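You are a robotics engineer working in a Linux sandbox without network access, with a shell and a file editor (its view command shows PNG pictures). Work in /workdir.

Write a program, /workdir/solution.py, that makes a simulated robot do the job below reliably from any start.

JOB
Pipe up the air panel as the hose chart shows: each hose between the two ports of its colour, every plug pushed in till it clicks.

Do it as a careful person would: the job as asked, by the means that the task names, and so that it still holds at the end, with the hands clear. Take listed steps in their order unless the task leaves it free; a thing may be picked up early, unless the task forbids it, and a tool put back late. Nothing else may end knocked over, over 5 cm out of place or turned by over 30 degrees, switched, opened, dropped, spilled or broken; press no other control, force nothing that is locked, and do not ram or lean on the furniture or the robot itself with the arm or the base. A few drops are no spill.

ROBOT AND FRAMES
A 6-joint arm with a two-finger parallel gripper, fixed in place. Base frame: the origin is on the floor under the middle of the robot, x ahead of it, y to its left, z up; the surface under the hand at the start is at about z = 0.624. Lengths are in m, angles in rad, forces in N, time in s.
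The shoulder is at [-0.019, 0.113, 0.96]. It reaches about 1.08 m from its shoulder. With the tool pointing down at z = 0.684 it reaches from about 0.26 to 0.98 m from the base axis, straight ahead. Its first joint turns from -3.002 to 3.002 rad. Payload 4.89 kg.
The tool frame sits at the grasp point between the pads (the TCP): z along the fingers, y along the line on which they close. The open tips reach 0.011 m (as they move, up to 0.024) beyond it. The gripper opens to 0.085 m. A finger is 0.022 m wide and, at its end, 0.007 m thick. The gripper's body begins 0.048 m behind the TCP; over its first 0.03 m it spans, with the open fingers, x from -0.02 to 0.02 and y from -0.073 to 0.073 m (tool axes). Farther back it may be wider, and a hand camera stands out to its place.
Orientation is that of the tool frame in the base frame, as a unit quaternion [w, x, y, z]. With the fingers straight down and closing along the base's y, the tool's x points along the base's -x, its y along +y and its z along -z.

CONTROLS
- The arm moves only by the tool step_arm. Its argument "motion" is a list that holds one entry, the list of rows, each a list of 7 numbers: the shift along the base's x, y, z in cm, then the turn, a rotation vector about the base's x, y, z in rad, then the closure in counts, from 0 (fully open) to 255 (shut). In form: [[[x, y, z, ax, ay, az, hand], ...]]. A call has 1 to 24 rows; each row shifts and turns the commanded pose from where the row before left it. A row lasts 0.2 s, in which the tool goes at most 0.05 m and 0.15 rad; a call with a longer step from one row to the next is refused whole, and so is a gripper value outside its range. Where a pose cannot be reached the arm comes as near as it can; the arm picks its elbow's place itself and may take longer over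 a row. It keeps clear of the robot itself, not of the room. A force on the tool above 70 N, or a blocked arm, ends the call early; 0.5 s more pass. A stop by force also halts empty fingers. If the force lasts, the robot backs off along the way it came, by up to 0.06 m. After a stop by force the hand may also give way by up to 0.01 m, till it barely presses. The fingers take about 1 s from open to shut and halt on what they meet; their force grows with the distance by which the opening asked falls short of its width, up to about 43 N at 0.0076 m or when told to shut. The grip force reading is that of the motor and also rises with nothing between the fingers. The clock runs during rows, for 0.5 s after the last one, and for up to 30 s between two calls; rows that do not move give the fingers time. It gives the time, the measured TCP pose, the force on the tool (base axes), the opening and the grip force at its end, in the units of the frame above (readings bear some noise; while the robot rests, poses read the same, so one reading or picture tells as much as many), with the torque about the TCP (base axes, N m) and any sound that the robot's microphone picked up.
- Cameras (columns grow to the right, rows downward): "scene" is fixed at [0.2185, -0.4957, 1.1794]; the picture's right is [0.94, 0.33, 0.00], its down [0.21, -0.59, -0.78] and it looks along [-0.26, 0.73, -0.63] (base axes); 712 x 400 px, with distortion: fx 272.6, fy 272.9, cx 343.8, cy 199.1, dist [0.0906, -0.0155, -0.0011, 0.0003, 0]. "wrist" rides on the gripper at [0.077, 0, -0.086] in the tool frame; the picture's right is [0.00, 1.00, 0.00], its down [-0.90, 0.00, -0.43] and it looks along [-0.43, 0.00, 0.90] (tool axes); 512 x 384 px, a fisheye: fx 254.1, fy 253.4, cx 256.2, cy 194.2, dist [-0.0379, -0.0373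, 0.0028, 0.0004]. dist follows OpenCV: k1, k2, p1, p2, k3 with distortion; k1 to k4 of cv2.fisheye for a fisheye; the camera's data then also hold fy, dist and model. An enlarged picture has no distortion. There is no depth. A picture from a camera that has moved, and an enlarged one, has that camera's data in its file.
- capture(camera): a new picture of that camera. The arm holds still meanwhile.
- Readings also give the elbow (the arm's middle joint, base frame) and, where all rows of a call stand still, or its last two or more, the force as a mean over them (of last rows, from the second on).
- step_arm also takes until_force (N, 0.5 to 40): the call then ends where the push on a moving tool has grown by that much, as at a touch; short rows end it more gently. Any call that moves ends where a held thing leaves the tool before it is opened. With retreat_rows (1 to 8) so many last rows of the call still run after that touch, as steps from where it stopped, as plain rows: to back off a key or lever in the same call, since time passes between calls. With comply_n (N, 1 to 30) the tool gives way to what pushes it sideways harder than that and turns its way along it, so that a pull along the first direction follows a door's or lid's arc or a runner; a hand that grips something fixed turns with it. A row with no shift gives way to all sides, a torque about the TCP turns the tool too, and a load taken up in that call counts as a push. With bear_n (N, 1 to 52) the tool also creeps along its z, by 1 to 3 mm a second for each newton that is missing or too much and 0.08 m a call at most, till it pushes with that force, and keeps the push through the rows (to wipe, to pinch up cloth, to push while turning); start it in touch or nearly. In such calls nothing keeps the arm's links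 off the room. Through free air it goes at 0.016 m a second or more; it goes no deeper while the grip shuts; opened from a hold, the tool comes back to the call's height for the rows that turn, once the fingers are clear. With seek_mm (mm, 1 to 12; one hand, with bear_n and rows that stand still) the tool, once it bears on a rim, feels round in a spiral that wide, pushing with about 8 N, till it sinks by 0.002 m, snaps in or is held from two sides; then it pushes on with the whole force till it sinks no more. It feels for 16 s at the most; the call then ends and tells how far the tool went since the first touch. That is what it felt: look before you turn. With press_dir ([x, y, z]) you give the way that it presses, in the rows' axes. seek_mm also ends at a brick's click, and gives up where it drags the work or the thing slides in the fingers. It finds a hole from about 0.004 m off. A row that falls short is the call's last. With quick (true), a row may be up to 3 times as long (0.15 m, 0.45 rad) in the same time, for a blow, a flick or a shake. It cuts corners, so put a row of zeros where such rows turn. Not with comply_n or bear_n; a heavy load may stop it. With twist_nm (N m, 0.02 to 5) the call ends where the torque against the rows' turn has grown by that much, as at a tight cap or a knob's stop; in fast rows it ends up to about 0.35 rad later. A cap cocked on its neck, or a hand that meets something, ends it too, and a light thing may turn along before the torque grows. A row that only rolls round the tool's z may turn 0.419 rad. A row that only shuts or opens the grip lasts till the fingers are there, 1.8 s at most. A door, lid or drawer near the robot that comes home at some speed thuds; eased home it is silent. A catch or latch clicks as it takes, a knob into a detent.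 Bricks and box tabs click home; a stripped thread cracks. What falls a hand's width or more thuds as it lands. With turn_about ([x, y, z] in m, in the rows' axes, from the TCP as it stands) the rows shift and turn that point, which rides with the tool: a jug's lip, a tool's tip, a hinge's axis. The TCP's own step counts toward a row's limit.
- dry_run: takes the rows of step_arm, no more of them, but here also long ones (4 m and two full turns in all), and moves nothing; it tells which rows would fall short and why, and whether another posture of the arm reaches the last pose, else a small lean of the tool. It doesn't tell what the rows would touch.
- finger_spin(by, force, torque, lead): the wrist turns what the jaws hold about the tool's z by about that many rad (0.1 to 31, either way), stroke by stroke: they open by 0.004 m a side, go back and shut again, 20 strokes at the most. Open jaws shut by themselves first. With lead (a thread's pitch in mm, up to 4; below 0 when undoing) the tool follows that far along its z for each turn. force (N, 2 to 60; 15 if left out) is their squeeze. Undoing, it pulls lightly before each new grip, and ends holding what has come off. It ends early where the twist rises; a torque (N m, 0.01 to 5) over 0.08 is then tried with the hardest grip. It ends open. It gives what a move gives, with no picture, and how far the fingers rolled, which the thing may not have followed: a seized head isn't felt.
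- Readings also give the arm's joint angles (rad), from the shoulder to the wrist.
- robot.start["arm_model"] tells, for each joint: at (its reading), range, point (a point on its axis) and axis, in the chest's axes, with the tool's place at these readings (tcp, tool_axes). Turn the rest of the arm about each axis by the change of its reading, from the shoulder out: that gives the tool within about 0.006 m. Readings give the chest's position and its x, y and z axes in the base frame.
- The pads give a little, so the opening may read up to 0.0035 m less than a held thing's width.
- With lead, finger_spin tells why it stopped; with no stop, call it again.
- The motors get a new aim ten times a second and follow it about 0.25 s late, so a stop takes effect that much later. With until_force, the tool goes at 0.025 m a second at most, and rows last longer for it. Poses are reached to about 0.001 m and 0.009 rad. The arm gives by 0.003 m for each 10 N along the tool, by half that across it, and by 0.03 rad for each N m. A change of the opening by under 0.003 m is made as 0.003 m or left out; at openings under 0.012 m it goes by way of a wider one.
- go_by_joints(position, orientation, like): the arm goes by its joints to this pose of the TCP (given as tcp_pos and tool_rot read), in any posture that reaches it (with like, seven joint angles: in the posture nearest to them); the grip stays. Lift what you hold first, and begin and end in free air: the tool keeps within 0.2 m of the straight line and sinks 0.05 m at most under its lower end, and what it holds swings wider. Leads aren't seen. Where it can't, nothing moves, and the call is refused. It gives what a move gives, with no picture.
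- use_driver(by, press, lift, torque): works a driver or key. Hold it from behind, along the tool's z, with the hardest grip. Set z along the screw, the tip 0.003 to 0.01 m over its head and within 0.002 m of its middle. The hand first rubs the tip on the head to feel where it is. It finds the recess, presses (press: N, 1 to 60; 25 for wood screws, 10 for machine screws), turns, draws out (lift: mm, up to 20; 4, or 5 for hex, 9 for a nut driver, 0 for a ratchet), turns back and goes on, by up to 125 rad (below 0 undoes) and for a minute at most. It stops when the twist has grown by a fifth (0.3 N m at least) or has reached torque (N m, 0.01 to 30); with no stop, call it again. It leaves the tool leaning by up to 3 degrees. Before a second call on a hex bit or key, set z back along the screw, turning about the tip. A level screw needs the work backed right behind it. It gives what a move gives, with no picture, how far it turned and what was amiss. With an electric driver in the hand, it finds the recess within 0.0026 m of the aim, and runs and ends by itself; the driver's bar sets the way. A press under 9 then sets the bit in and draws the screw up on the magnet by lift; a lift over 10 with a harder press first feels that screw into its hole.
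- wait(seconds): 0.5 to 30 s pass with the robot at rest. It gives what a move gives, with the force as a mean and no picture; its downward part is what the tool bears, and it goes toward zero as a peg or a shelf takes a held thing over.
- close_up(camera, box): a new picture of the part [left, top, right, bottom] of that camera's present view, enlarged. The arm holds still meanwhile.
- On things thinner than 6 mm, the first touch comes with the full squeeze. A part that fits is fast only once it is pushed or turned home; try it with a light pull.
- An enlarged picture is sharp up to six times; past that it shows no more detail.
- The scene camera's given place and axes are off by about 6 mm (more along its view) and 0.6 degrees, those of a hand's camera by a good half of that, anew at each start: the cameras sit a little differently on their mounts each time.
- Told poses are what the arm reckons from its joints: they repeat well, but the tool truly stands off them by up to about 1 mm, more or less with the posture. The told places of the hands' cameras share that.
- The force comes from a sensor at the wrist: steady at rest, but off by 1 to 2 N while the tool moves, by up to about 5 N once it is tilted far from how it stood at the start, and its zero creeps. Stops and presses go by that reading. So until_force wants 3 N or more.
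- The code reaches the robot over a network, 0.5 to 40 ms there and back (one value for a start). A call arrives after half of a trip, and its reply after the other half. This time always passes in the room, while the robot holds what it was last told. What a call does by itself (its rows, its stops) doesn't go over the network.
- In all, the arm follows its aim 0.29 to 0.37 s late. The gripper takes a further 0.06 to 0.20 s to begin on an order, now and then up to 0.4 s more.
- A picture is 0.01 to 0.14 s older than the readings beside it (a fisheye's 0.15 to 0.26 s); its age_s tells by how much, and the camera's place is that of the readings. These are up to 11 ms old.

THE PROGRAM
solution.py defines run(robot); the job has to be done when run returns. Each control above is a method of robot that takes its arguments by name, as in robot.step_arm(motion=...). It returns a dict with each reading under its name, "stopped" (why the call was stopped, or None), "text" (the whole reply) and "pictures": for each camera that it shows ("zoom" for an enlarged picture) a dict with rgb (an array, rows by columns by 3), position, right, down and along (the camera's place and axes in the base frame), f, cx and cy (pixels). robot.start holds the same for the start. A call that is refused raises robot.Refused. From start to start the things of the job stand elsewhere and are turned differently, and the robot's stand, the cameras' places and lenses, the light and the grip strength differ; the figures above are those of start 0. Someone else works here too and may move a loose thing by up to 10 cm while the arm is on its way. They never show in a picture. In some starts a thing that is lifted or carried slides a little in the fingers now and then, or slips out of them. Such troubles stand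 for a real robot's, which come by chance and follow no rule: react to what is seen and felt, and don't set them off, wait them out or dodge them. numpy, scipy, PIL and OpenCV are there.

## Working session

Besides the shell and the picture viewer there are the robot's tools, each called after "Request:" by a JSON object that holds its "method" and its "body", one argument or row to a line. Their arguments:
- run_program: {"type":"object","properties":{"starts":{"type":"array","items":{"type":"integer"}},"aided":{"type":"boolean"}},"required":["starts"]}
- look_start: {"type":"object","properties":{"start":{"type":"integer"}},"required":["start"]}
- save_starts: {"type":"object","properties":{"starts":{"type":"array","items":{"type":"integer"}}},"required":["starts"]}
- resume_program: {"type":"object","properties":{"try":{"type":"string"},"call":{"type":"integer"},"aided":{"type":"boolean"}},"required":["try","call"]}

Start 0 reads:
clock: 0.0
tcp_pos: [0.3154, 0.3403, 0.9088]
tool_rot: [0.0, 0.002, 1.0, -0.001]
ft_force: [0.0, 0.0, 0.0]
wrist_torque: [0.0, 0.0, 0.0]
width: 0.0851
grasp_force: 0.1
joint angles: [0.607, -0.024, 0.0, 2.234, 2.21, 1.573, 0.611]
elbow: [0.0481, 0.0001, 1.385]
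chest position: [-0.0, -0.0001, 0.9599]
chest axes: [[1.0, -0.0003, 0.0], [0.0003, 1.0, 0.0], [0.0, 0.0, 1.0]]
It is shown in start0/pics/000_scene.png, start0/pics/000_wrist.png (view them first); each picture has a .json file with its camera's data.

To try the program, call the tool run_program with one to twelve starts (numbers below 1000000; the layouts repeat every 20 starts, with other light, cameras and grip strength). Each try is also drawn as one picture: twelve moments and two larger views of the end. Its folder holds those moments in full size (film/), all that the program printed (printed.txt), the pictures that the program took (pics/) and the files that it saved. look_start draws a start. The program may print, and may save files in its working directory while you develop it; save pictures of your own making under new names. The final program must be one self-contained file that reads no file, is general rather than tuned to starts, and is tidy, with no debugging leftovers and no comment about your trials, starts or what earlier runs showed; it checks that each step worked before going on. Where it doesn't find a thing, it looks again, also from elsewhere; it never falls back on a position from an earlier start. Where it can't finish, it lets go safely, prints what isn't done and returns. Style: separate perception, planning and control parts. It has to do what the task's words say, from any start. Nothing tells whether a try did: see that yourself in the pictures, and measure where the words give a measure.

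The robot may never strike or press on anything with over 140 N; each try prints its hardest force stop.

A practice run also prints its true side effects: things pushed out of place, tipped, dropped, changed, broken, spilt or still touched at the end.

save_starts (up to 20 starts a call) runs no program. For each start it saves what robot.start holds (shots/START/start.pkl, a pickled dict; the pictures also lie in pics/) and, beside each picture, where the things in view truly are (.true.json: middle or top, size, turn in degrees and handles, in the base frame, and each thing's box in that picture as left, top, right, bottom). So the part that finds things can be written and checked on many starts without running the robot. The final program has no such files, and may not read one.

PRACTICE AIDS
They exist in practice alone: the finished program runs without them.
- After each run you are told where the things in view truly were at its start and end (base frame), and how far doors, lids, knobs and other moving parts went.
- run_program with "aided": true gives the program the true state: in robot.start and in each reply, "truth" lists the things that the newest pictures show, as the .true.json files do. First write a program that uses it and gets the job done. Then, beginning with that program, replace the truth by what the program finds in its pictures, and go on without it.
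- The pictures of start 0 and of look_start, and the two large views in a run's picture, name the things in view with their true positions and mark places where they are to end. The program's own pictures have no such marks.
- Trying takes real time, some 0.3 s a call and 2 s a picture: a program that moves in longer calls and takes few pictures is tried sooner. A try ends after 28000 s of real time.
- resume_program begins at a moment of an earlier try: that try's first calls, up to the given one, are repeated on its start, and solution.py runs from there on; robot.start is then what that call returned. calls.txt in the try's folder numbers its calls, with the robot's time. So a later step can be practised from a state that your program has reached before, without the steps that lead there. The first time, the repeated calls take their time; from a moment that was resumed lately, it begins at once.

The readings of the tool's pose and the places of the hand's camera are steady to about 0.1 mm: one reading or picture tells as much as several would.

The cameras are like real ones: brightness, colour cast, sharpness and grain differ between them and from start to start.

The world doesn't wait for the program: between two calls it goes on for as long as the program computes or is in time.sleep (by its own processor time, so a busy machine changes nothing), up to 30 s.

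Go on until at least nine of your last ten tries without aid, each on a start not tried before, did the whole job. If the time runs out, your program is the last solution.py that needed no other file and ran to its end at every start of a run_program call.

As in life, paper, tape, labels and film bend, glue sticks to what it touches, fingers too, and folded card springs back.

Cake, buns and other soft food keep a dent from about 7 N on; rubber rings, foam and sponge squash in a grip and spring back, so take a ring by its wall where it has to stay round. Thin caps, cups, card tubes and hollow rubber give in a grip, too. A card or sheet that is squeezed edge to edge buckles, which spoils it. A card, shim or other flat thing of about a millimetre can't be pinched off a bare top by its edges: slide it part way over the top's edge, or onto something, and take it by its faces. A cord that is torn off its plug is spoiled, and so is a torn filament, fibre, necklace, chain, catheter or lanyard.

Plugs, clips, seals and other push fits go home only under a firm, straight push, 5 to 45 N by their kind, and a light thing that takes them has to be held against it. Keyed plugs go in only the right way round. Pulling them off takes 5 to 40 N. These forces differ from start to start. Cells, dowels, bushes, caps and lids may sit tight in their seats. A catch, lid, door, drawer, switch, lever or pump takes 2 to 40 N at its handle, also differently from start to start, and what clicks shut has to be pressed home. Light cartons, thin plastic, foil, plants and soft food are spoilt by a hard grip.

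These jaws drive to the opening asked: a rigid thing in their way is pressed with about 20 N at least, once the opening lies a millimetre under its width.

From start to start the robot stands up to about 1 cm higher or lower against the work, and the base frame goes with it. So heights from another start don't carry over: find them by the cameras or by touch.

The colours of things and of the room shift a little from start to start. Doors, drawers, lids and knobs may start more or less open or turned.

```bash
cd /workdir; ls -laR . | head -50; cat start0/pics/*.json; nproc; python3 -c "import cv2, scipy, numpy; print(cv2.__version__, scipy.__version__, numpy.__version__)"
```

```text
.:
total 16
drwxr-xr-x  4 agent agent 4096 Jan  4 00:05 .
drwxr-xr-x 22 root  root  4096 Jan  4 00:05 ..
drwxr-xr-x  2 agent agent 4096 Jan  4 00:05 pics
drwxr-xr-x  3 agent agent 4096 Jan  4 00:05 start0

./pics:
total 8
drwxr-xr-x 2 agent agent 4096 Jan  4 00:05 .
drwxr-xr-x 4 agent agent 4096 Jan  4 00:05 ..

./start0:
total 12
drwxr-xr-x 3 agent agent 4096 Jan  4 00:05 .
drwxr-xr-x 4 agent agent 4096 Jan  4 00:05 ..
drwxr-xr-x 2 agent agent 4096 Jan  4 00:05 pics

./start0/pics:
total 720
drwxr-xr-x 2 agent agent   4096 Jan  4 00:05 .
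drwxr-xr-x 3 agent agent   4096 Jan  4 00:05 ..
-rw-r--r-- 1 agent agent    276 Jan  1  1970 000_scene.json
-rw-r--r-- 1 agent agent 449057 Jan  1  1970 000_scene.png
-rw-r--r-- 1 agent agent    272 Jan  1  1970 000_wrist.json
-rw-r--r-- 1 agent agent 269914 Jan  1  1970 000_wrist.png
{"position": [0.2185, -0.4957, 1.1794], "right": [0.9429, 0.3331, 0.0], "down": [0.2102, -0.5949, -0.7758], "along": [-0.2584, 0.7315, -0.631], "f": 272.6, "cx": 343.8, "cy": 199.1, "fy": 272.9, "dist": [0.0906, -0.0155, -0.0011, 0.0003, 0], "model": "radial", "age_s": 0.087}{"position": [0.2391, 0.34, 0.9949], "right": [0.0028, 1.0, -0.0017], "down": [0.9027, -0.0018, 0.4301], "along": [0.4301, -0.0027, -0.9027], "f": 254.1, "cx": 256.2, "cy": 194.2, "fy": 253.4, "dist": [-0.0379, -0.0373, 0.0028, 0.0004], "model": "fisheye", "age_s": 0.204}2
4.12.0 1.16.1 2.3.5
```

View /workdir/start0/pics/000_scene.png

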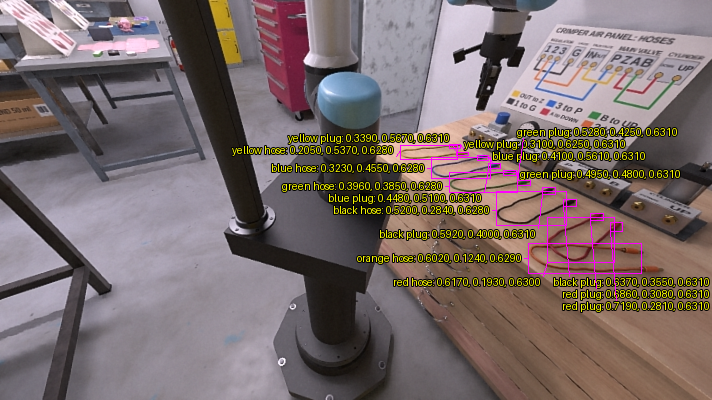

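View /workdir/start0/pics/000_wrist.png

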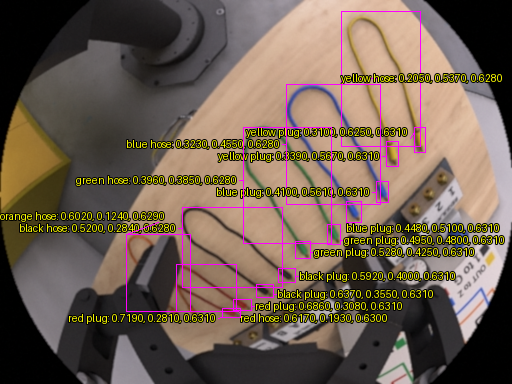

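Request:
{"method": "save_starts", "body": {
  "starts": [0,1,2,3,4,5,6,7,8,9,10,11,12,13,14,15,16,17,18,19]
}}

```text
shots/0: start.pkl, pics/000_scene.true.json, pics/000_wrist.true.json
shots/1: start.pkl, pics/000_scene.true.json, pics/000_wrist.true.json
shots/2: start.pkl, pics/000_scene.true.json, pics/000_wrist.true.json
shots/3: start.pkl, pics/000_scene.true.json, pics/000_wrist.true.json
shots/4: start.pkl, pics/000_scene.true.json, pics/000_wrist.true.json
shots/5: start.pkl, pics/000_scene.true.json, pics/000_wrist.true.json
shots/6: start.pkl, pics/000_scene.true.json, pics/000_wrist.true.json
shots/7: start.pkl, pics/000_scene.true.json, pics/000_wrist.true.json
shots/8: start.pkl, pics/000_scene.true.json, pics/000_wrist.true.json
shots/9: start.pkl, pics/000_scene.true.json, pics/000_wrist.true.json
shots/10: start.pkl, pics/000_scene.true.json, pics/000_wrist.true.json
shots/11: start.pkl, pics/000_scene.true.json, pics/000_wrist.true.json
shots/12: start.pkl, pics/000_scene.true.json, pics/000_wrist.true.json
shots/13: start.pkl, pics/000_scene.true.json, pics/000_wrist.true.json
shots/14: start.pkl, pics/000_scene.true.json, pics/000_wrist.true.json
shots/15: start.pkl, pics/000_scene.true.json, pics/000_wrist.true.json
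shots/16: start.pkl, pics/000_scene.true.json, pics/000_wrist.true.json
shots/17: start.pkl, pics/000_scene.true.json, pics/000_wrist.true.json
shots/18: start.pkl, pics/000_scene.true.json, pics/000_wrist.true.json
shots/19: start.pkl, pics/000_scene.true.json, pics/000_wrist.true.json
```

Request:
{"method": "look_start", "body": {
  "start": 1
}}

```text
clock: 0.0
tcp_pos: [0.5284, 0.3368, 0.9271]
tool_rot: [0.0, 0.0, 1.0, 0.0]
ft_force: [0.0, 0.0, 0.0]
wrist_torque: [0.0, 0.0, 0.0]
width: 0.0853
grasp_force: 0.1
joint angles: [0.389, 0.293, 0.0, 1.806, 2.098, 1.571, 0.389]
elbow: [0.171, 0.0531, 1.367]
chest position: [0.0001, -0.0001, 0.96]
chest axes: [[1.0, -0.0002, 0.0], [0.0002, 1.0, 0.0], [0.0, 0.0, 1.0]]
pictures: runs/002_start1/pics/000_scene.png, runs/002_start1/pics/000_wrist.png
```

```bash
cd /workdir; ls shots/0 shots/0/pics; cat shots/0/pics/000_scene.true.json; echo; cat shots/0/pics/000_wrist.true.json; python3 -c "
import pickle
d=pickle.load(open('shots/0/start.pkl','rb'))
for k,v in d.items():
    if k=='pictures':
        for c,p in v.items(): print(c,{a:(b if a!='rgb' else b.shape) for a,b in p.items()})
    else: print(k,v)
"
```

```text
shots/0:
pics
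start.pkl

shots/0/pics:
000_scene.json
000_scene.png
000_scene.true.json
000_wrist.json
000_wrist.png
000_wrist.true.json
{"time_s": 0.0, "things": [{"name": "yellow hose", "centre": [0.205, 0.537, 0.628], "corners": [[0.131, 0.48, 0.627], [0.318, 0.557, 0.631], [0.289, 0.614, 0.631], [0.112, 0.519, 0.627]], "top_z": 0.631, "box": [400, 145, 457, 159]}, {"name": "yellow plug", "centre": [0.31, 0.625, 0.631], "size": [0.014, 0.014, 0.039], "yaw": -64.0, "tilt": 90, "foot_top_z": [0.624, 0.638], "box": [449, 144, 460, 148]}, {"name": "yellow plug", "centre": [0.339, 0.567, 0.631], "size": [0.014, 0.014, 0.039], "yaw": -64.0, "tilt": 90, "foot_top_z": [0.624, 0.638], "box": [456, 152, 468, 155]}, {"name": "blue hose", "centre": [0.323, 0.455, 0.628], "corners": [[0.274, 0.386, 0.627], [0.43, 0.496, 0.631], [0.391, 0.547, 0.631], [0.241, 0.427, 0.627]], "top_z": 0.631, "box": [431, 157, 490, 178]}, {"name": "blue plug", "centre": [0.41, 0.561, 0.631], "size": [0.014, 0.014, 0.039], "yaw": -53.0, "tilt": 90, "foot_top_z": [0.624, 0.638], "box": [477, 155, 488, 160]}, {"name": "blue plug", "centre": [0.448, 0.51, 0.631], "size": [0.014, 0.014, 0.039], "yaw": -53.0, "tilt": 90, "foot_top_z": [0.624, 0.638], "box": [488, 163, 500, 168]}, {"name": "green hose", "centre": [0.396, 0.385, 0.628], "corners": [[0.334, 0.323, 0.627], [0.507, 0.413, 0.631], [0.475, 0.468, 0.631], [0.306, 0.352, 0.627]], "top_z": 0.631, "box": [449, 172, 517, 192]}, {"name": "green plug", "centre": [0.495, 0.48, 0.631], "size": [0.014, 0.014, 0.039], "yaw": -59.0, "tilt": 90, "foot_top_z": [0.624, 0.638], "box": [503, 170, 516, 175]}, {"name": "green plug", "centre": [0.528, 0.425, 0.631], "size": [0.014, 0.014, 0.039], "yaw": -59.0, "tilt": 90, "foot_top_z": [0.624, 0.638], "box": [517, 180, 530, 185]},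 {"name": "black hose", "centre": [0.52, 0.284, 0.628], "corners": [[0.469, 0.209, 0.627], [0.621, 0.339, 0.631], [0.575, 0.384, 0.631], [0.44, 0.229, 0.627]], "top_z": 0.631, "box": [496, 191, 566, 225]}, {"name": "black plug", "centre": [0.592, 0.4, 0.631], "size": [0.014, 0.014, 0.039], "yaw": -45.0, "tilt": 90, "foot_top_z": [0.624, 0.638], "box": [542, 187, 555, 194]}, {"name": "black plug", "centre": [0.637, 0.355, 0.631], "size": [0.014, 0.014, 0.039], "yaw": -45.0, "tilt": 90, "foot_top_z": [0.624, 0.638], "box": [563, 199, 576, 206]}, {"name": "red hose", "centre": [0.617, 0.193, 0.63], "corners": [[0.546, 0.147, 0.634], [0.585, 0.11, 0.63], [0.705, 0.262, 0.631], [0.67, 0.291, 0.631]], "top_z": 0.634, "box": [547, 217, 614, 262]}, {"name": "red plug", "centre": [0.686, 0.308, 0.631], "size": [0.014, 0.014, 0.039], "yaw": -44.0, "tilt": 90, "foot_top_z": [0.624, 0.639], "box": [590, 213, 603, 220]}, {"name": "red plug", "centre": [0.719, 0.281, 0.631], "size": [0.014, 0.014, 0.039], "yaw": -36.0, "tilt": 90, "foot_top_z": [0.624, 0.639], "box": [610, 222, 622, 231]}, {"name": "orange hose", "centre": [0.602, 0.124, 0.629], "corners": [[0.52, 0.079, 0.627], [0.715, 0.13, 0.631], [0.698, 0.182, 0.633], [0.507, 0.12, 0.627]], "top_z": 0.635, "box": [528, 243, 641, 273]}]}
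{"time_s": 0.0, "things": [{"name": "yellow hose", "centre": [0.205, 0.537, 0.628], "corners": [[0.131, 0.48, 0.627], [0.318, 0.557, 0.631], [0.289, 0.614, 0.631], [0.112, 0.519, 0.627]], "top_z": 0.631, "box": [341, 11, 420, 146]}, {"name": "yellow plug", "centre": [0.31, 0.625, 0.631], "size": [0.014, 0.014, 0.039], "yaw": -64.0, "tilt": 90, "foot_top_z": [0.624, 0.638], "box": [414, 127, 425, 152]}, {"name": "yellow plug", "centre": [0.339, 0.567, 0.631], "size": [0.014, 0.014, 0.039], "yaw": -64.0, "tilt": 90, "foot_top_z": [0.624, 0.638], "box": [386, 141, 398, 166]}, {"name": "blue hose", "centre": [0.323, 0.455, 0.628], "corners": [[0.274, 0.386, 0.627], [0.43, 0.496, 0.631], [0.391, 0.547, 0.631], [0.241, 0.427, 0.627]], "top_z": 0.631, "box": [286, 84, 380, 204]}, {"name": "blue plug", "centre": [0.41, 0.561, 0.631], "size": [0.014, 0.014, 0.039], "yaw": -53.0, "tilt": 90, "foot_top_z": [0.624, 0.638], "box": [376, 181, 388, 202]}, {"name": "blue plug", "centre": [0.448, 0.51, 0.631], "size": [0.014, 0.014, 0.039], "yaw": -53.0, "tilt": 90, "foot_top_z": [0.624, 0.638], "box": [346, 201, 361, 222]}, {"name": "green hose", "centre": [0.396, 0.385, 0.628], "corners": [[0.334, 0.323, 0.627], [0.507, 0.413, 0.631], [0.475, 0.468, 0.631], [0.306, 0.352, 0.627]], "top_z": 0.631, "box": [243, 127, 331, 243]}, {"name": "green plug", "centre": [0.495, 0.48, 0.631], "size": [0.014, 0.014, 0.039], "yaw": -59.0, "tilt": 90, "foot_top_z": [0.624, 0.638], "box": [327, 224, 340, 244]}, {"name": "green plug", "centre": [0.528, 0.425, 0.631], "size": [0.014, 0.014, 0.039], "yaw": -59.0, "tilt": 90, "foot_top_z": [0.624, 0.638], "box": [295, 241, 310, 258]}, {"name": "black hose", "centre": [0.52, 0.284, 0.628], "corners": [[0.469, 0.209, 0.627], [0.621, 0.339, 0.631], [0.575, 0.384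, 0.631], [0.44, 0.229, 0.627]], "top_z": 0.631, "box": [182, 207, 282, 287]}, {"name": "black plug", "centre": [0.592, 0.4, 0.631], "size": [0.014, 0.014, 0.039], "yaw": -45.0, "tilt": 90, "foot_top_z": [0.624, 0.638], "box": [278, 268, 295, 282]}, {"name": "black plug", "centre": [0.637, 0.355, 0.631], "size": [0.014, 0.014, 0.039], "yaw": -45.0, "tilt": 90, "foot_top_z": [0.624, 0.638], "box": [256, 284, 273, 297]}, {"name": "red hose", "centre": [0.617, 0.193, 0.63], "corners": [[0.546, 0.147, 0.634], [0.585, 0.11, 0.63], [0.705, 0.262, 0.631], [0.67, 0.291, 0.631]], "top_z": 0.634, "box": [176, 264, 236, 311]}, {"name": "red plug", "centre": [0.686, 0.308, 0.631], "size": [0.014, 0.014, 0.039], "yaw": -44.0, "tilt": 90, "foot_top_z": [0.624, 0.639], "box": [233, 299, 251, 310]}, {"name": "red plug", "centre": [0.719, 0.281, 0.631], "size": [0.014, 0.014, 0.039], "yaw": -36.0, "tilt": 90, "foot_top_z": [0.624, 0.639], "box": [222, 308, 240, 317]}, {"name": "orange hose", "centre": [0.602, 0.124, 0.629], "corners": [[0.52, 0.079, 0.627], [0.715, 0.13, 0.631], [0.698, 0.182, 0.633], [0.507, 0.12, 0.627]], "top_z": 0.635, "box": [126, 234, 190, 311]}]}stopped None
text clock: 0.0
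tcp_pos: [0.3154, 0.3403, 0.9088]
tool_rot: [0.0, 0.002, 1.0, -0.001]
ft_force: [0.0, 0.0, 0.0]
wrist_torque: [0.0, 0.0, 0.0]
width: 0.0851
grasp_force: 0.1
joint angles: [0.607, -0.024, 0.0, 2.234, 2.21, 1.573, 0.611]
elbow: [0.0481, 0.0001, 1.385]
chest position: [-0.0, -0.0001, 0.9599]
chest axes: [[1.0, -0.0003, 0.0], [0.0003, 1.0, 0.0], [0.0, 0.0, 1.0]]
clock 0.0
tcp_pos [0.3154, 0.3403, 0.9088]
tool_rot [0.0, 0.002, 1.0, -0.001]
ft_force [0.0, 0.0, 0.0]
wrist_torque [0.0, 0.0, 0.0]
width 0.0851
grasp_force 0.1
joint angles [0.607, -0.024, 0.0, 2.234, 2.21, 1.573, 0.611]
elbow [0.0481, 0.0001, 1.385]
chest position [-0.0, -0.0001, 0.9599]
chest axes [[1.0, -0.0003, 0.0], [0.0003, 1.0, 0.0], [0.0, 0.0, 1.0]]
scene {'position': array([ 0.2185, -0.4957,  1.1794]), 'right': array([0.9429, 0.3331, 0.    ]), 'down': array([ 0.2102, -0.5949, -0.7758]), 'along': array([-0.2584,  0.7315, -0.631 ]), 'f': 272.6, 'cx': 343.8, 'cy': 199.1, 'fy': 272.9, 'dist': array([ 0.0906, -0.0155, -0.0011,  0.0003,  0.    ]), 'model': 'radial', 'age_s': 0.087, 'rgb': (400, 712, 3)}
wrist {'position': array([0.2391, 0.34  , 0.9949]), 'right': array([ 0.0028,  1.    , -0.0017]), 'down': array([ 0.9027, -0.0018,  0.4301]), 'along': array([ 0.4301, -0.0027, -0.9027]), 'f': 254.1, 'cx': 256.2, 'cy': 194.2, 'fy': 253.4, 'dist': array([-0.0379, -0.0373,  0.0028,  0.0004]), 'model': 'fisheye', 'age_s': 0.204, 'rgb': (384, 512, 3)}
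arm_model {'at': [0.6079, -0.02426, 0.0, 2.2342, 2.20889, 1.57254, 0.61034], 'range': [[-2.96706, 2.96706], [-1.65806, 1.95477], [0.0, 0.0], [0.03491, 2.86234], [-1.15192, 4.76475], [-2.96706, 2.96706], [-3.05433, 3.05433]], 'point': [[0.06, 0.0, 0.0], [-0.0188, 0.1133, 0.0], [-0.0188, 0.1133, 0.0], [0.0475, -0.0001, 0.4249], [0.3058, 0.1795, 0.1911], [0.2333, 0.2838, 0.1911], [0.3154, 0.3407, 0.091]], 'axis': [[0.0, 0.0, 1.0], [-0.5711, 0.8209, 0.0], [0.0, 0.0, 0.0], [-0.5711, 0.8209, 0.0], [0.5711, -0.8209, 0.0], [-0.8209, -0.5711, 0.0011], [0.0001, -0.0021, -1.0]], 'slides': [False, False, False, False, False, False, False], 'tcp': [0.3154, 0.3404, -0.0511], 'tool_axes': [[-1.0, 0.0026, -0.0001], [0.0026, 1.0, -0.0021], [0.0001, -0.0021, -1.0]]}
```

View /workdir/runs/002_start1/pics/000_scene.png

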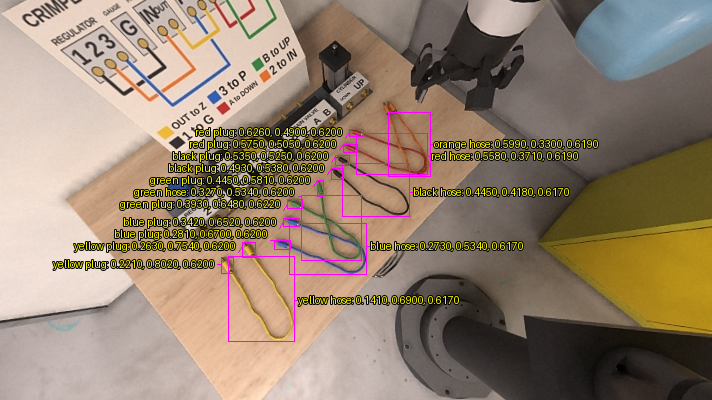

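View /workdir/runs/002_start1/pics/000_wrist.png

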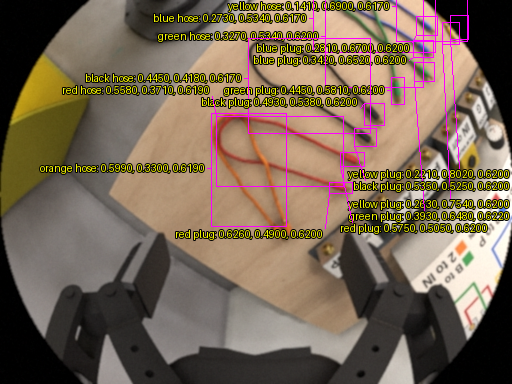

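```bash
cd /workdir; mkdir -p tmp; cat > tmp/mont.py <<'E'
import pickle, numpy as np, cv2
for cam in ['scene','wrist']:
    for b in range(0,20,6):
        ims=[]
        for s in range(b,min(b+6,20)):
            d=pickle.load(open(f'shots/{s}/start.pkl','rb'))
            im=d['pictures'][cam]['rgb'][:,:,::-1].copy()
            cv2.putText(im,str(s),(10,30),0,1,(0,0,255),2)
            ims.append(im)
        while len(ims)<6: ims.append(np.zeros_like(ims[0]))
        if cam=='scene':
            m=np.vstack([np.hstack(ims[i:i+2]) for i in range(0,6,2)])
        else:
            m=np.vstack([np.hstack(ims[i:i+3]) for i in range(0,6,3)])
        cv2.imwrite(f'tmp/m_{cam}_{b}.png',m)
for s in range(20):
    d=pickle.load(open(f'shots/{s}/start.pkl','rb'))
    p=d['pictures']['scene']; w=d['pictures']['wrist']
    print(s,d['tcp_pos'],d['tool_rot'],p['position'],p['along'],p['f'],p['rgb'].shape,p.get('model'),w['f'],w['rgb'].shape,w.get('model'), d['chest position'], np.round(w['position']-d['tcp_pos'],4))
E
python3 tmp/mont.py; python3 - <<'E'
import json,collections
c=collections.Counter()
for s in range(20):
    for cam in ['scene','wrist']:
        for t in json.load(open(f'/workdir/shots/{s}/pics/000_{cam}.true.json'))['things']:
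            c[t['name']]+=1
print(c)
E
```

```text
0 [0.3154, 0.3403, 0.9088] [0.0, 0.002, 1.0, -0.001] [ 0.2185 -0.4957  1.1794] [-0.2584  0.7315 -0.631 ] 272.6 (400, 712, 3) radial 254.1 (384, 512, 3) fisheye [-0.0, -0.0001, 0.9599] [-0.0763 -0.0003  0.0861]
1 [0.5284, 0.3368, 0.9271] [0.0, 0.0, 1.0, 0.0] [0.2216 0.5001 1.3264] [ 0.268   0.015  -0.9633] 262.6 (400, 712, 3) radial 254.1 (384, 512, 3) fisheye [0.0001, -0.0001, 0.96] [-0.0765 -0.0011  0.0862]
2 [0.413, 0.4875, 0.9577] [0.0, 0.0, 1.0, 0.0] [0.0535 0.4986 1.1696] [ 0.6028 -0.241  -0.7607] 249.1 (400, 712, 3) radial 254.1 (384, 512, 3) fisheye [-0.0, -0.0, 0.9599] [-0.0763 -0.0006  0.0859]
3 [0.0317, 0.5314, 0.8978] [0.0, 0.0, 1.0, 0.0] [ 0.2229 -0.4953  1.3342] [ 0.4837  0.8141 -0.3212] 325.1 (400, 712, 3) radial 254.1 (384, 512, 3) fisheye [-0.0, 0.0, 0.9601] [-0.0765 -0.0008  0.0861]
4 [0.2457, 0.5147, 0.9364] [0.0, 0.0, 1.0, 0.0] [0.3994 0.6476 1.1754] [-0.1005 -0.4139 -0.9048] 268.1 (400, 712, 3) radial 254.1 (384, 512, 3) fisheye [-0.0002, -0.0, 0.9601] [-0.0766 -0.0006  0.0855]
5 [0.3743, 0.4857, 0.9789] [0.0, 0.0, 1.0, 0.0] [0.0538 0.6484 1.1755] [ 0.66   -0.2685 -0.7016] 256.0 (400, 712, 3) radial 254.1 (384, 512, 3) fisheye [-0.0001, 0.0001, 0.9599] [-0.0767 -0.001   0.0858]
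6 [0.5293, 0.1839, 0.9622] [0.0, 0.0, 1.0, 0.0] [0.0508 0.4975 1.3273] [ 0.1475 -0.4267 -0.8923] 228.5 (400, 712, 3) radial 254.1 (384, 512, 3) fisheye [0.0001, 0.0, 0.96] [-0.0764 -0.001   0.0859]
7 [0.3468, 0.3616, 0.9732] [-0.001, 0.001, 1.0, 0.0] [0.0544 0.6499 1.1667] [ 0.7443 -0.0152 -0.6677] 203.2 (400, 712, 3) radial 254.1 (384, 512, 3) fisheye [-0.0001, -0.0001, 0.9599] [-0.0765 -0.0006  0.0864]
8 [0.077, 0.4359, 0.9497] [0.0, 0.0, 1.0, -0.001] [0.2187 0.6473 1.1739] [-0.2235 -0.4451 -0.8671] 223.4 (400, 712, 3) radial 254.1 (384, 512, 3) fisheye [-0.0002, 0.0001, 0.9599] [-0.0769 -0.0003  0.086 ]
9 [0.5898, 0.1949, 0.9678] [0.0, -0.001, 1.0, 0.0] [ 0.22   -0.4952  1.1748] [ 4.00e-04  8.21e-01 -5.71e-01] 254.1 (400, 712, 3) radial 254.1 (384, 512, 3) fisheye [-0.0002, 0.0, 0.9599] [-0.0766 -0.0009  0.086 ]
10 [0.5288, 0.1858, 0.9134] [0.0, 0.001, 1.0, 0.0] [0.2231 0.5017 1.3273] [ 0.5215  0.291  -0.8021] 203.2 (400, 712, 3) radial 254.1 (384, 512, 3) fisheye [0.0, 0.0001, 0.9599] [-0.0763 -0.0007  0.0853]
11 [0.2883, 0.4301, 0.9308] [-0.001, 0.0, 1.0, 0.0] [0.4005 0.5008 1.3316] [ 0.0853  0.1339 -0.9873] 273.4 (400, 712, 3) radial 254.1 (384, 512, 3) fisheye [-0.0001, 0.0001, 0.9601] [-0.0763 -0.0008  0.0858]
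12 [0.371, 0.5215, 0.9398] [-0.001, 0.001, 1.0, 0.0] [0.0538 0.5002 1.1794] [ 0.6412  0.0401 -0.7663] 241.6 (400, 712, 3) radial 254.1 (384, 512, 3) fisheye [-0.0001, 0.0, 0.9601] [-0.0762 -0.0004  0.086 ]
13 [0.5423, 0.142, 0.9389] [0.001, 0.001, 1.0, 0.001] [0.401  0.4991 1.3306] [ 0.1783 -0.1604 -0.9708] 226.6 (400, 712, 3) radial 254.1 (384, 512, 3) fisheye [0.0002, 0.0001, 0.9599] [-0.0768 -0.0005  0.0858]
14 [0.4899, -0.0513, 0.9208] [0.001, 0.0, 1.0, 0.0] [0.0545 0.6496 1.3431] [ 0.7573 -0.0602 -0.6503] 203.2 (400, 712, 3) radial 254.1 (384, 512, 3) fisheye [0.0001, 0.0, 0.9601] [-0.0767 -0.0005  0.0859]
15 [0.1033, 0.4434, 0.8925] [0.0, 0.0, 1.0, 0.0] [0.0545 0.6488 1.1683] [ 0.769  -0.193  -0.6094] 266.8 (400, 712, 3) radial 254.1 (384, 512, 3) fisheye [-0.0001, 0.0001, 0.96] [-0.0766 -0.0007  0.0859]
16 [0.5381, 0.1565, 0.8918] [0.0, -0.001, 1.0, 0.001] [ 0.2226 -0.4964  1.1775] [ 0.4353  0.6219 -0.651 ] 284.8 (400, 712, 3) radial 254.1 (384, 512, 3) fisheye [0.0, -0.0001, 0.9601] [-0.0767 -0.0011  0.0861]
17 [0.1793, 0.5297, 0.9381] [0.0, 0.001, 1.0, 0.0] [ 0.2229 -0.496   1.3325] [ 0.4922  0.6779 -0.546 ] 267.7 (400, 712, 3) radial 254.1 (384, 512, 3) fisheye [-0.0001, 0.0001, 0.9599] [-0.0767 -0.0005  0.0857]
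18 [0.1451, 0.5749, 0.9819] [0.0, 0.0, 1.0, 0.001] [ 0.2189 -0.4951  1.1659] [-0.1827  0.8326 -0.5229] 263.2 (400, 712, 3) radial 254.1 (384, 512, 3) fisheye [0.0, -0.0, 0.96] [-0.0766 -0.0008  0.0859]
19 [0.4855, 0.3727, 0.9504] [0.0, 0.0, 1.0, 0.0] [0.4001 0.6479 1.3429] [ 0.0099 -0.3728 -0.9279] 324.5 (400, 712, 3) radial 254.1 (384, 512, 3) fisheye [0.0, 0.0001, 0.9599] [-0.0763 -0.0008  0.0863]
Counter({'yellow plug': 80, 'blue plug': 80, 'green plug': 80, 'black plug': 80, 'red plug': 80, 'yellow hose': 40, 'blue hose': 40, 'green hose': 40, 'black hose': 40, 'red hose': 40, 'orange hose': 40})
```

View /workdir/tmp/m_scene_0.png

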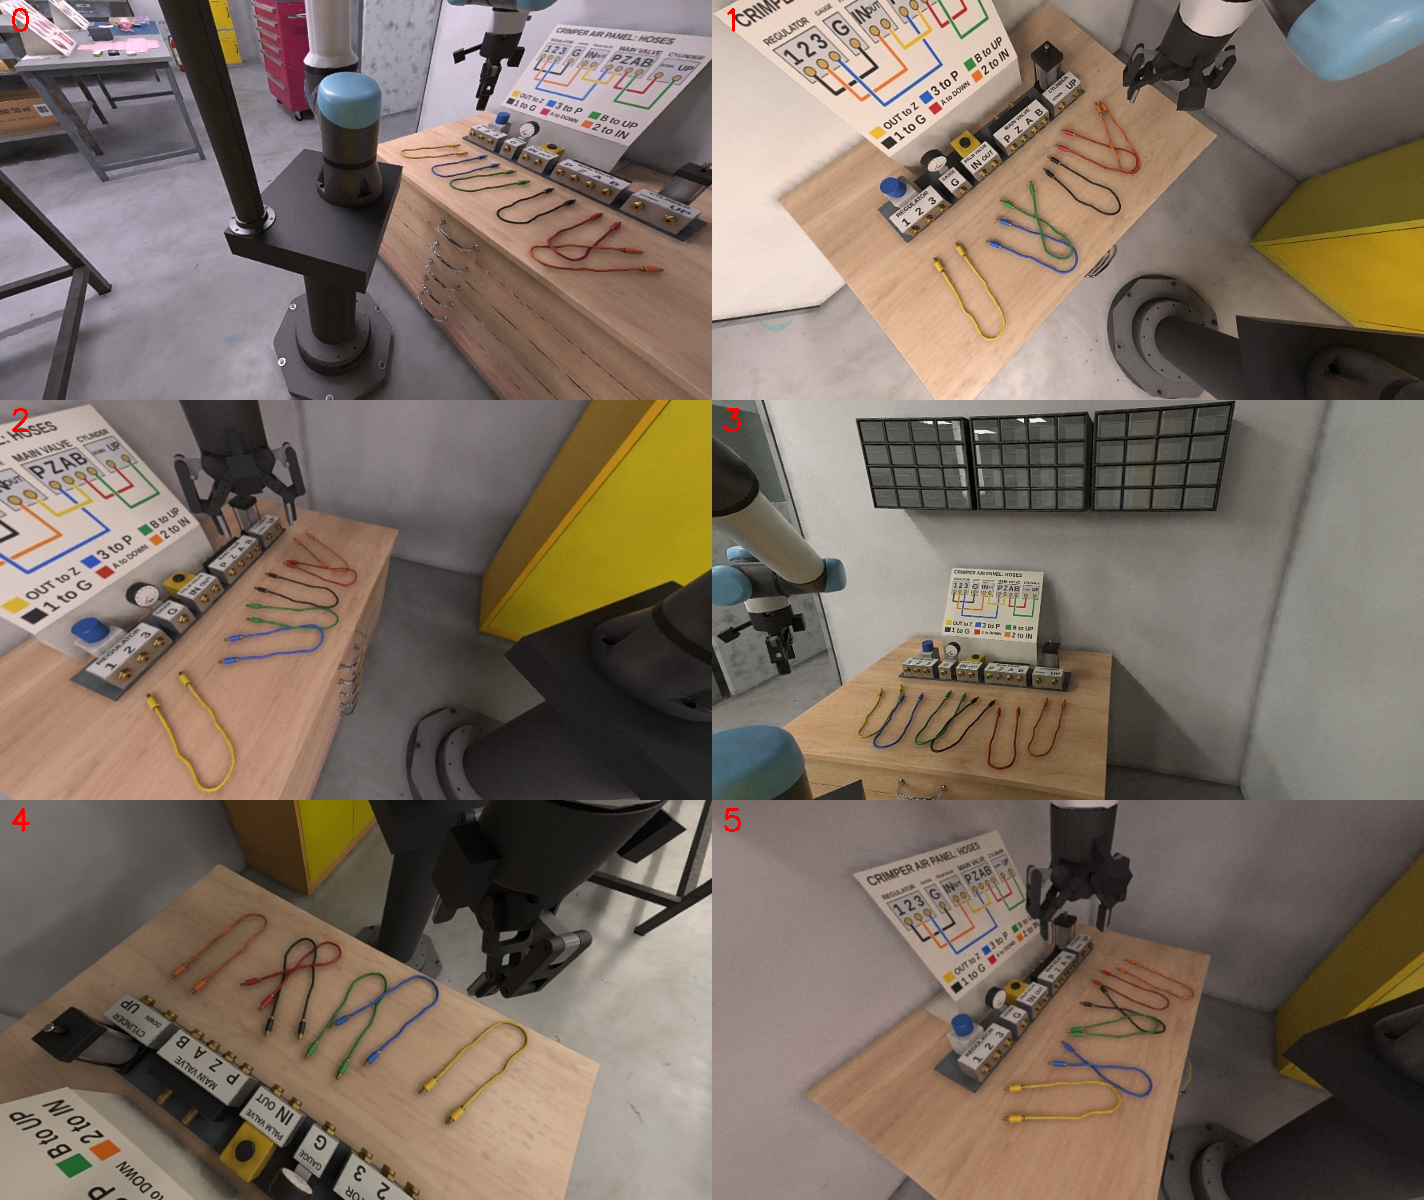

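View /workdir/tmp/m_scene_6.png

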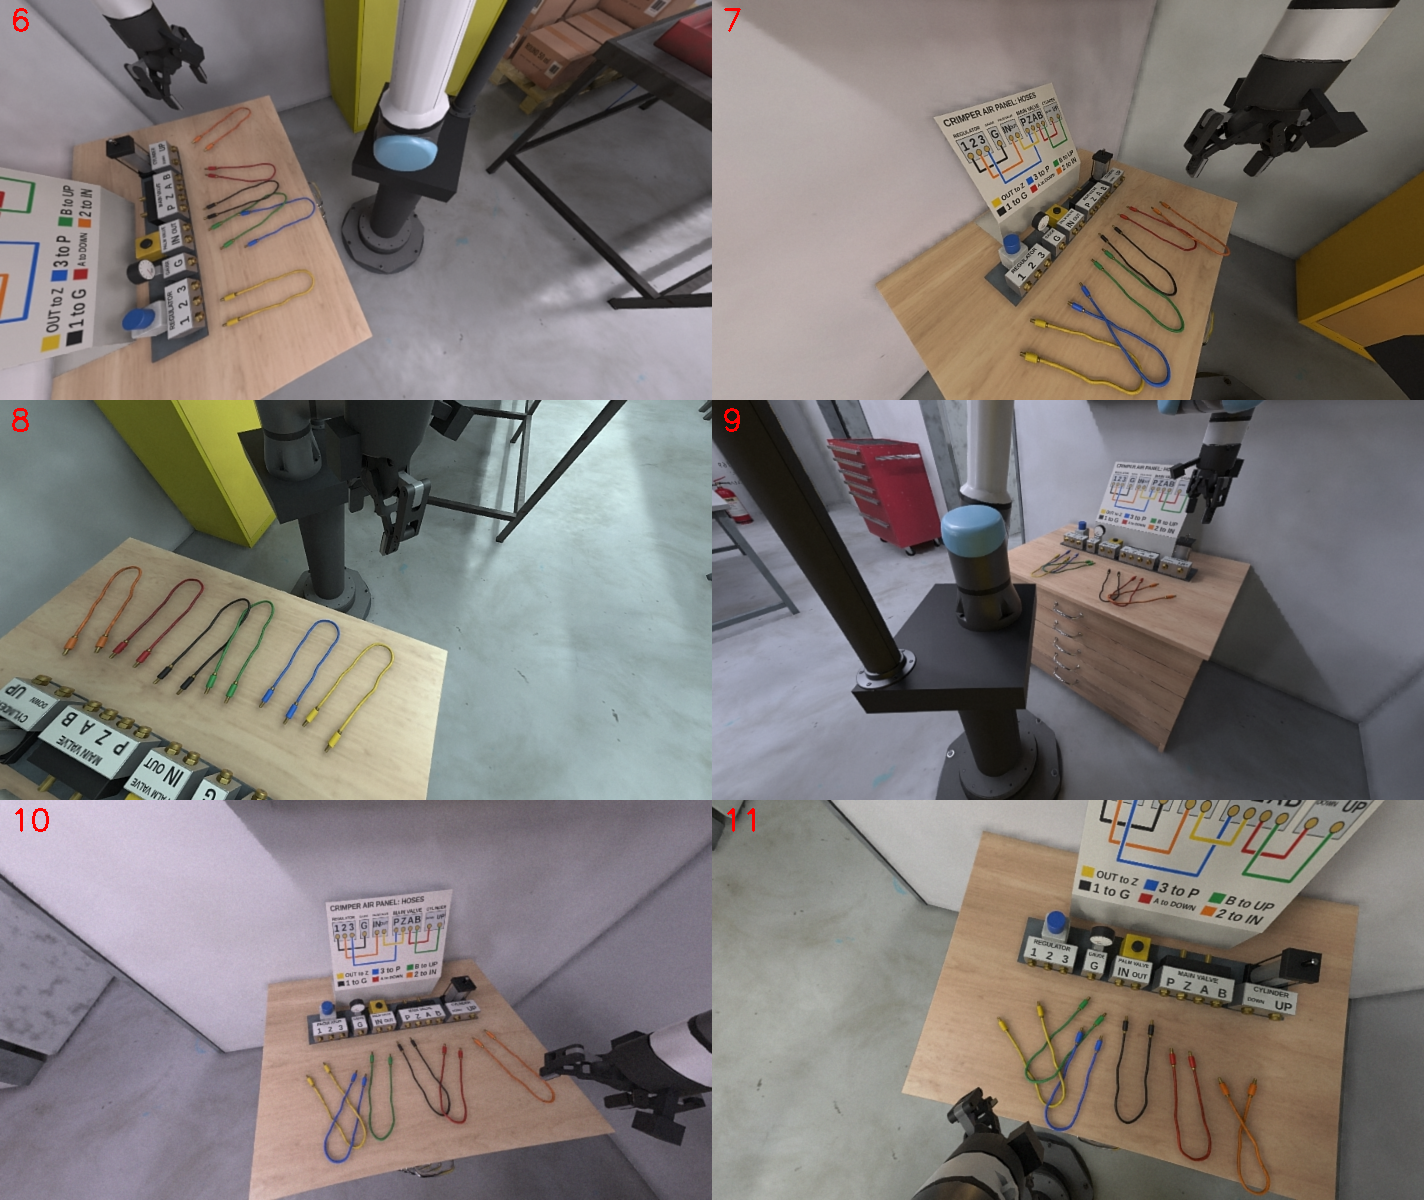

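View /workdir/tmp/m_scene_12.png

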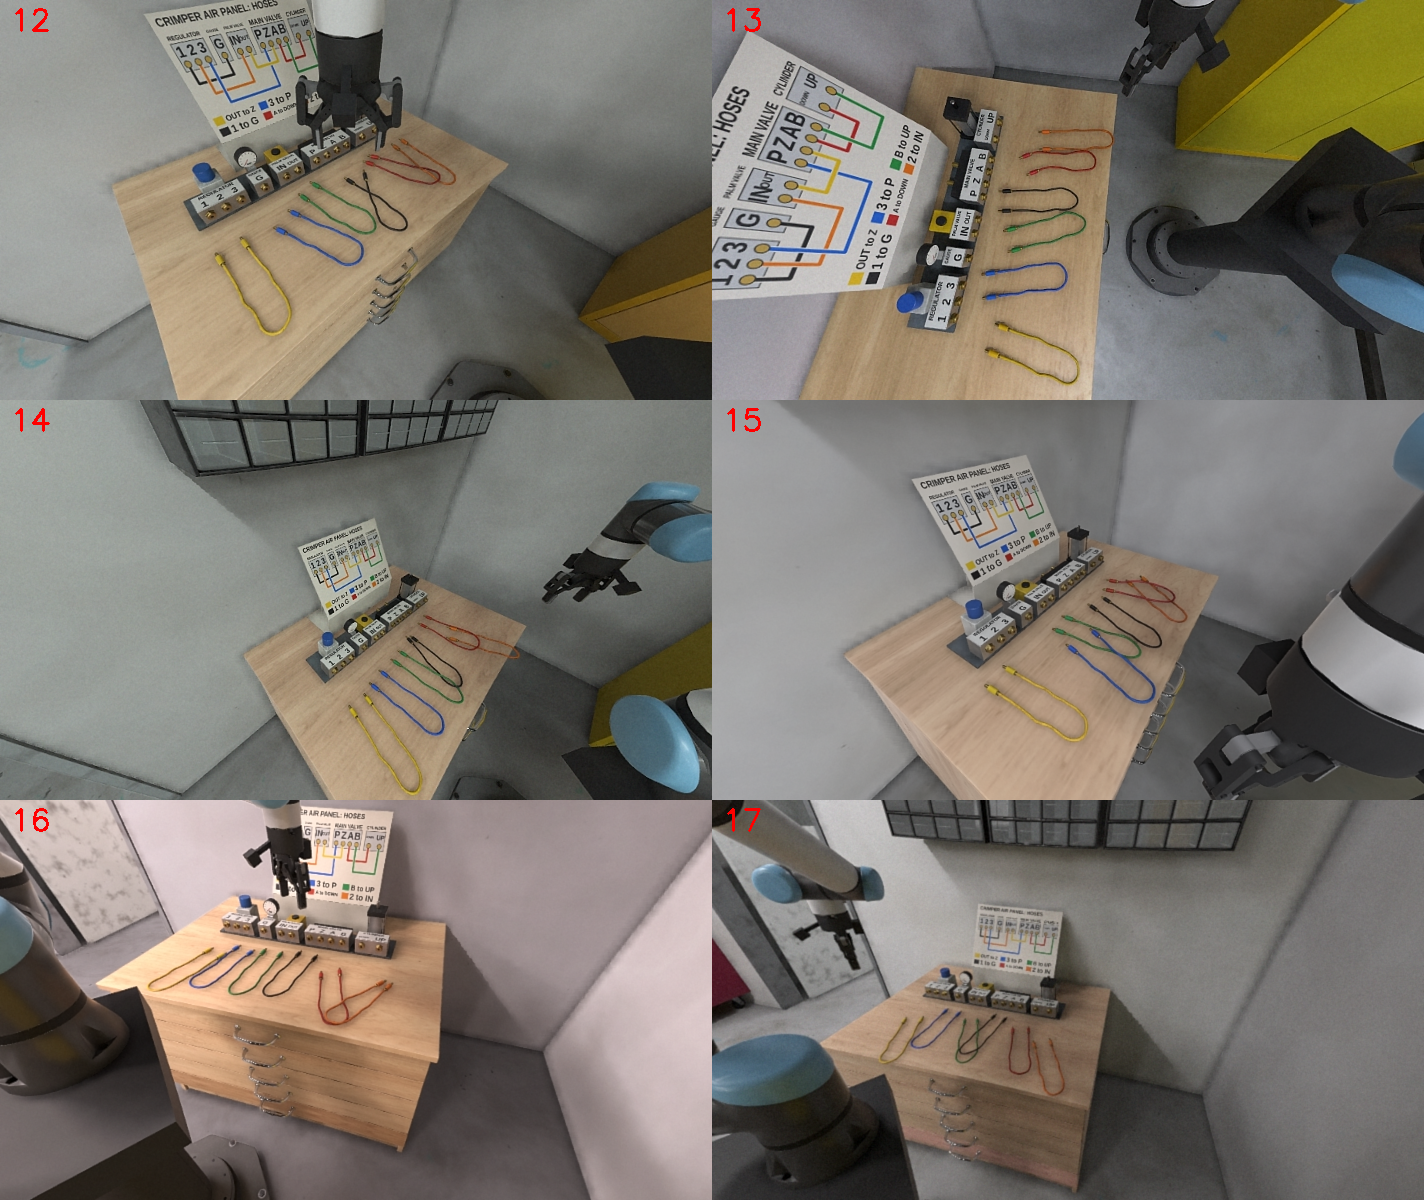

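View /workdir/tmp/m_wrist_0.png

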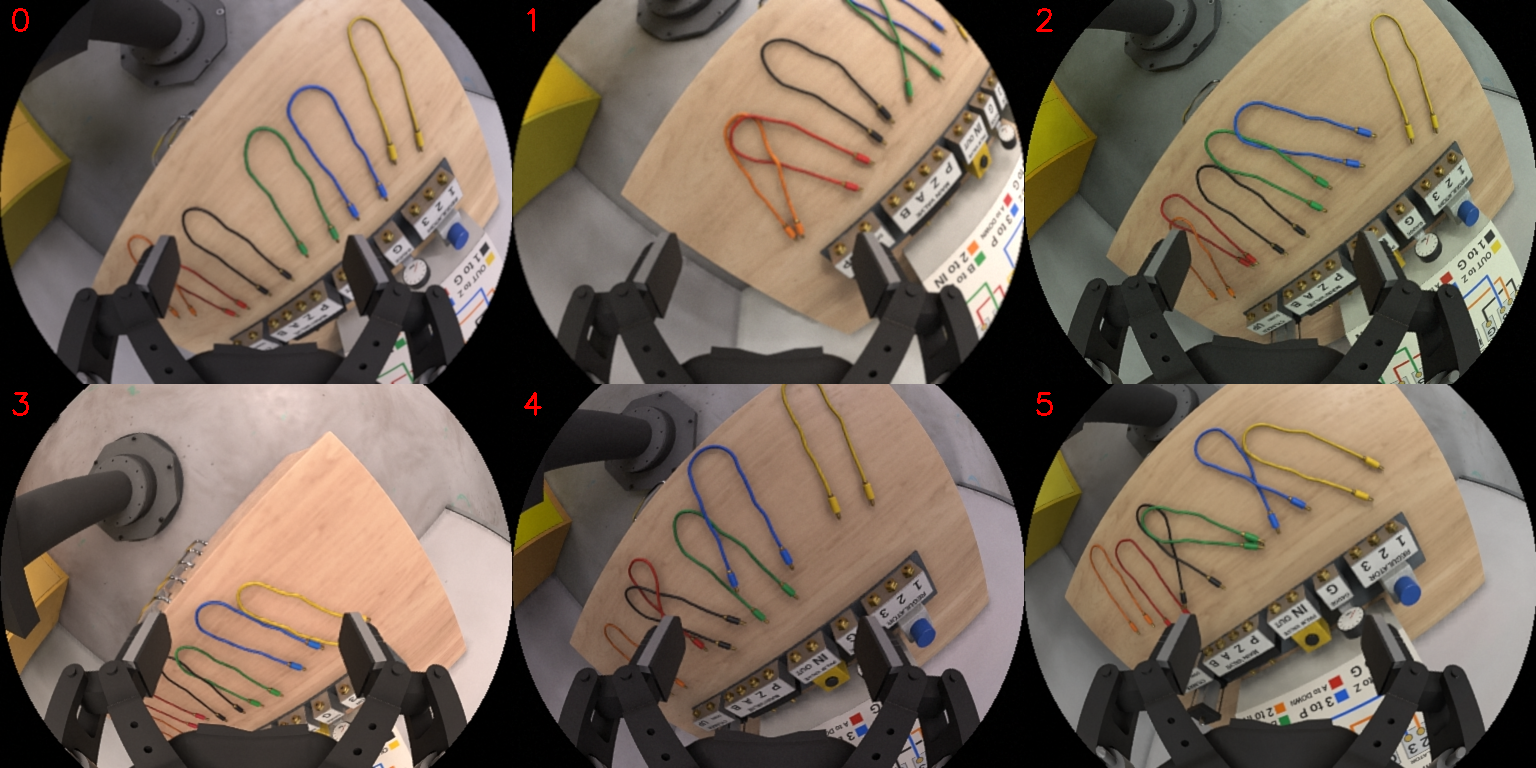

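```bash
cd /workdir; cat > solution.py <<'E'
import numpy as np, pickle, time
from scipy.spatial.transform import Rotation as Rot
def R_of(q): return Rot.from_quat([q[1],q[2],q[3],q[0]]).as_matrix()
def down(yaw,pitch=0):
    R0=np.diag([-1.,1,-1])
    return Rot.from_euler('z',yaw).as_matrix()@Rot.from_euler('y',-pitch).as_matrix()@R0
class Arm:
    def __init__(s,robot):
        s.r=robot; s.last=robot.start; s.p=np.array(s.last['tcp_pos']); s.R=R_of(s.last['tool_rot']); s.h=0
    def move(s,p,R,h=None,**k):
        if h is not None: s.h=h
        d=np.array(p)-s.p; rv=Rot.from_matrix(R@s.R.T).as_rotvec()
        n=int(max(1,np.ceil(np.linalg.norm(d)/0.04),np.ceil(np.linalg.norm(rv)/0.13)))
        rows=[[*(d/n*100),*(rv/n),s.h]]*n+[[0]*6+[s.h]]*2
        for i in range(0,len(rows),24):
            t=time.time()
            s.last=s.r.step_arm(motion=[[list(map(float,r)) for r in rows[i:i+24]]],**k)
            print(time.time()-t, s.last['text'], list(s.last.get('pictures',{})))
        s.p=np.array(p,float); s.R=R
def run(robot):
    a=Arm(robot); out=[]
    print(robot.start.get('truth'))
    def shot(boxes=()):
        t=time.time()
        r=robot.capture(camera='wrist'); out.append(r); print('cap',time.time()-t,r['text'],list(r))
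        for b in boxes:
            t=time.time()
            r=robot.close_up(camera='wrist',box=b); out.append(r); print('zoom',time.time()-t,r['text'],{k:(v if k!='rgb' else v.shape) for k,v in r['pictures']['zoom'].items()})
    yaw=np.radians(42); n=np.array([np.cos(yaw),np.sin(yaw),0]); u=np.array([n[1],-n[0],0])
    c=np.array([0.52,0.45,0])
    a.move(c+[0,0,0.90],down(yaw)); shot([[128,60,384,252]])
    a.move(c+[0,0,0.80]-0.05*n,down(yaw,0.5)); shot([[128,60,384,252]])
    a.move(c+[0,0,0.85]-0.05*n,down(yaw,1.0)); shot([[128,60,384,252]])
    for k in (-0.17,0,0.17):
        a.move(c+[0,0,0.72]+k*u+0.03*n,down(yaw,0.5)); shot([[128,60,384,252],[192,120,320,216]])
        a.move(c+[0,0,0.76]+k*u+0.10*n,down(yaw,0)); shot([[128,60,384,252],[192,120,320,216]])
    a.move(np.array([0.528,0.425,0.68])+0.03*n,down(np.radians(31),0)); shot([[128,60,384,252],[192,100,320,196]])
    pickle.dump(out,open('out.pkl','wb'))
E
```

```text
(no output)
```

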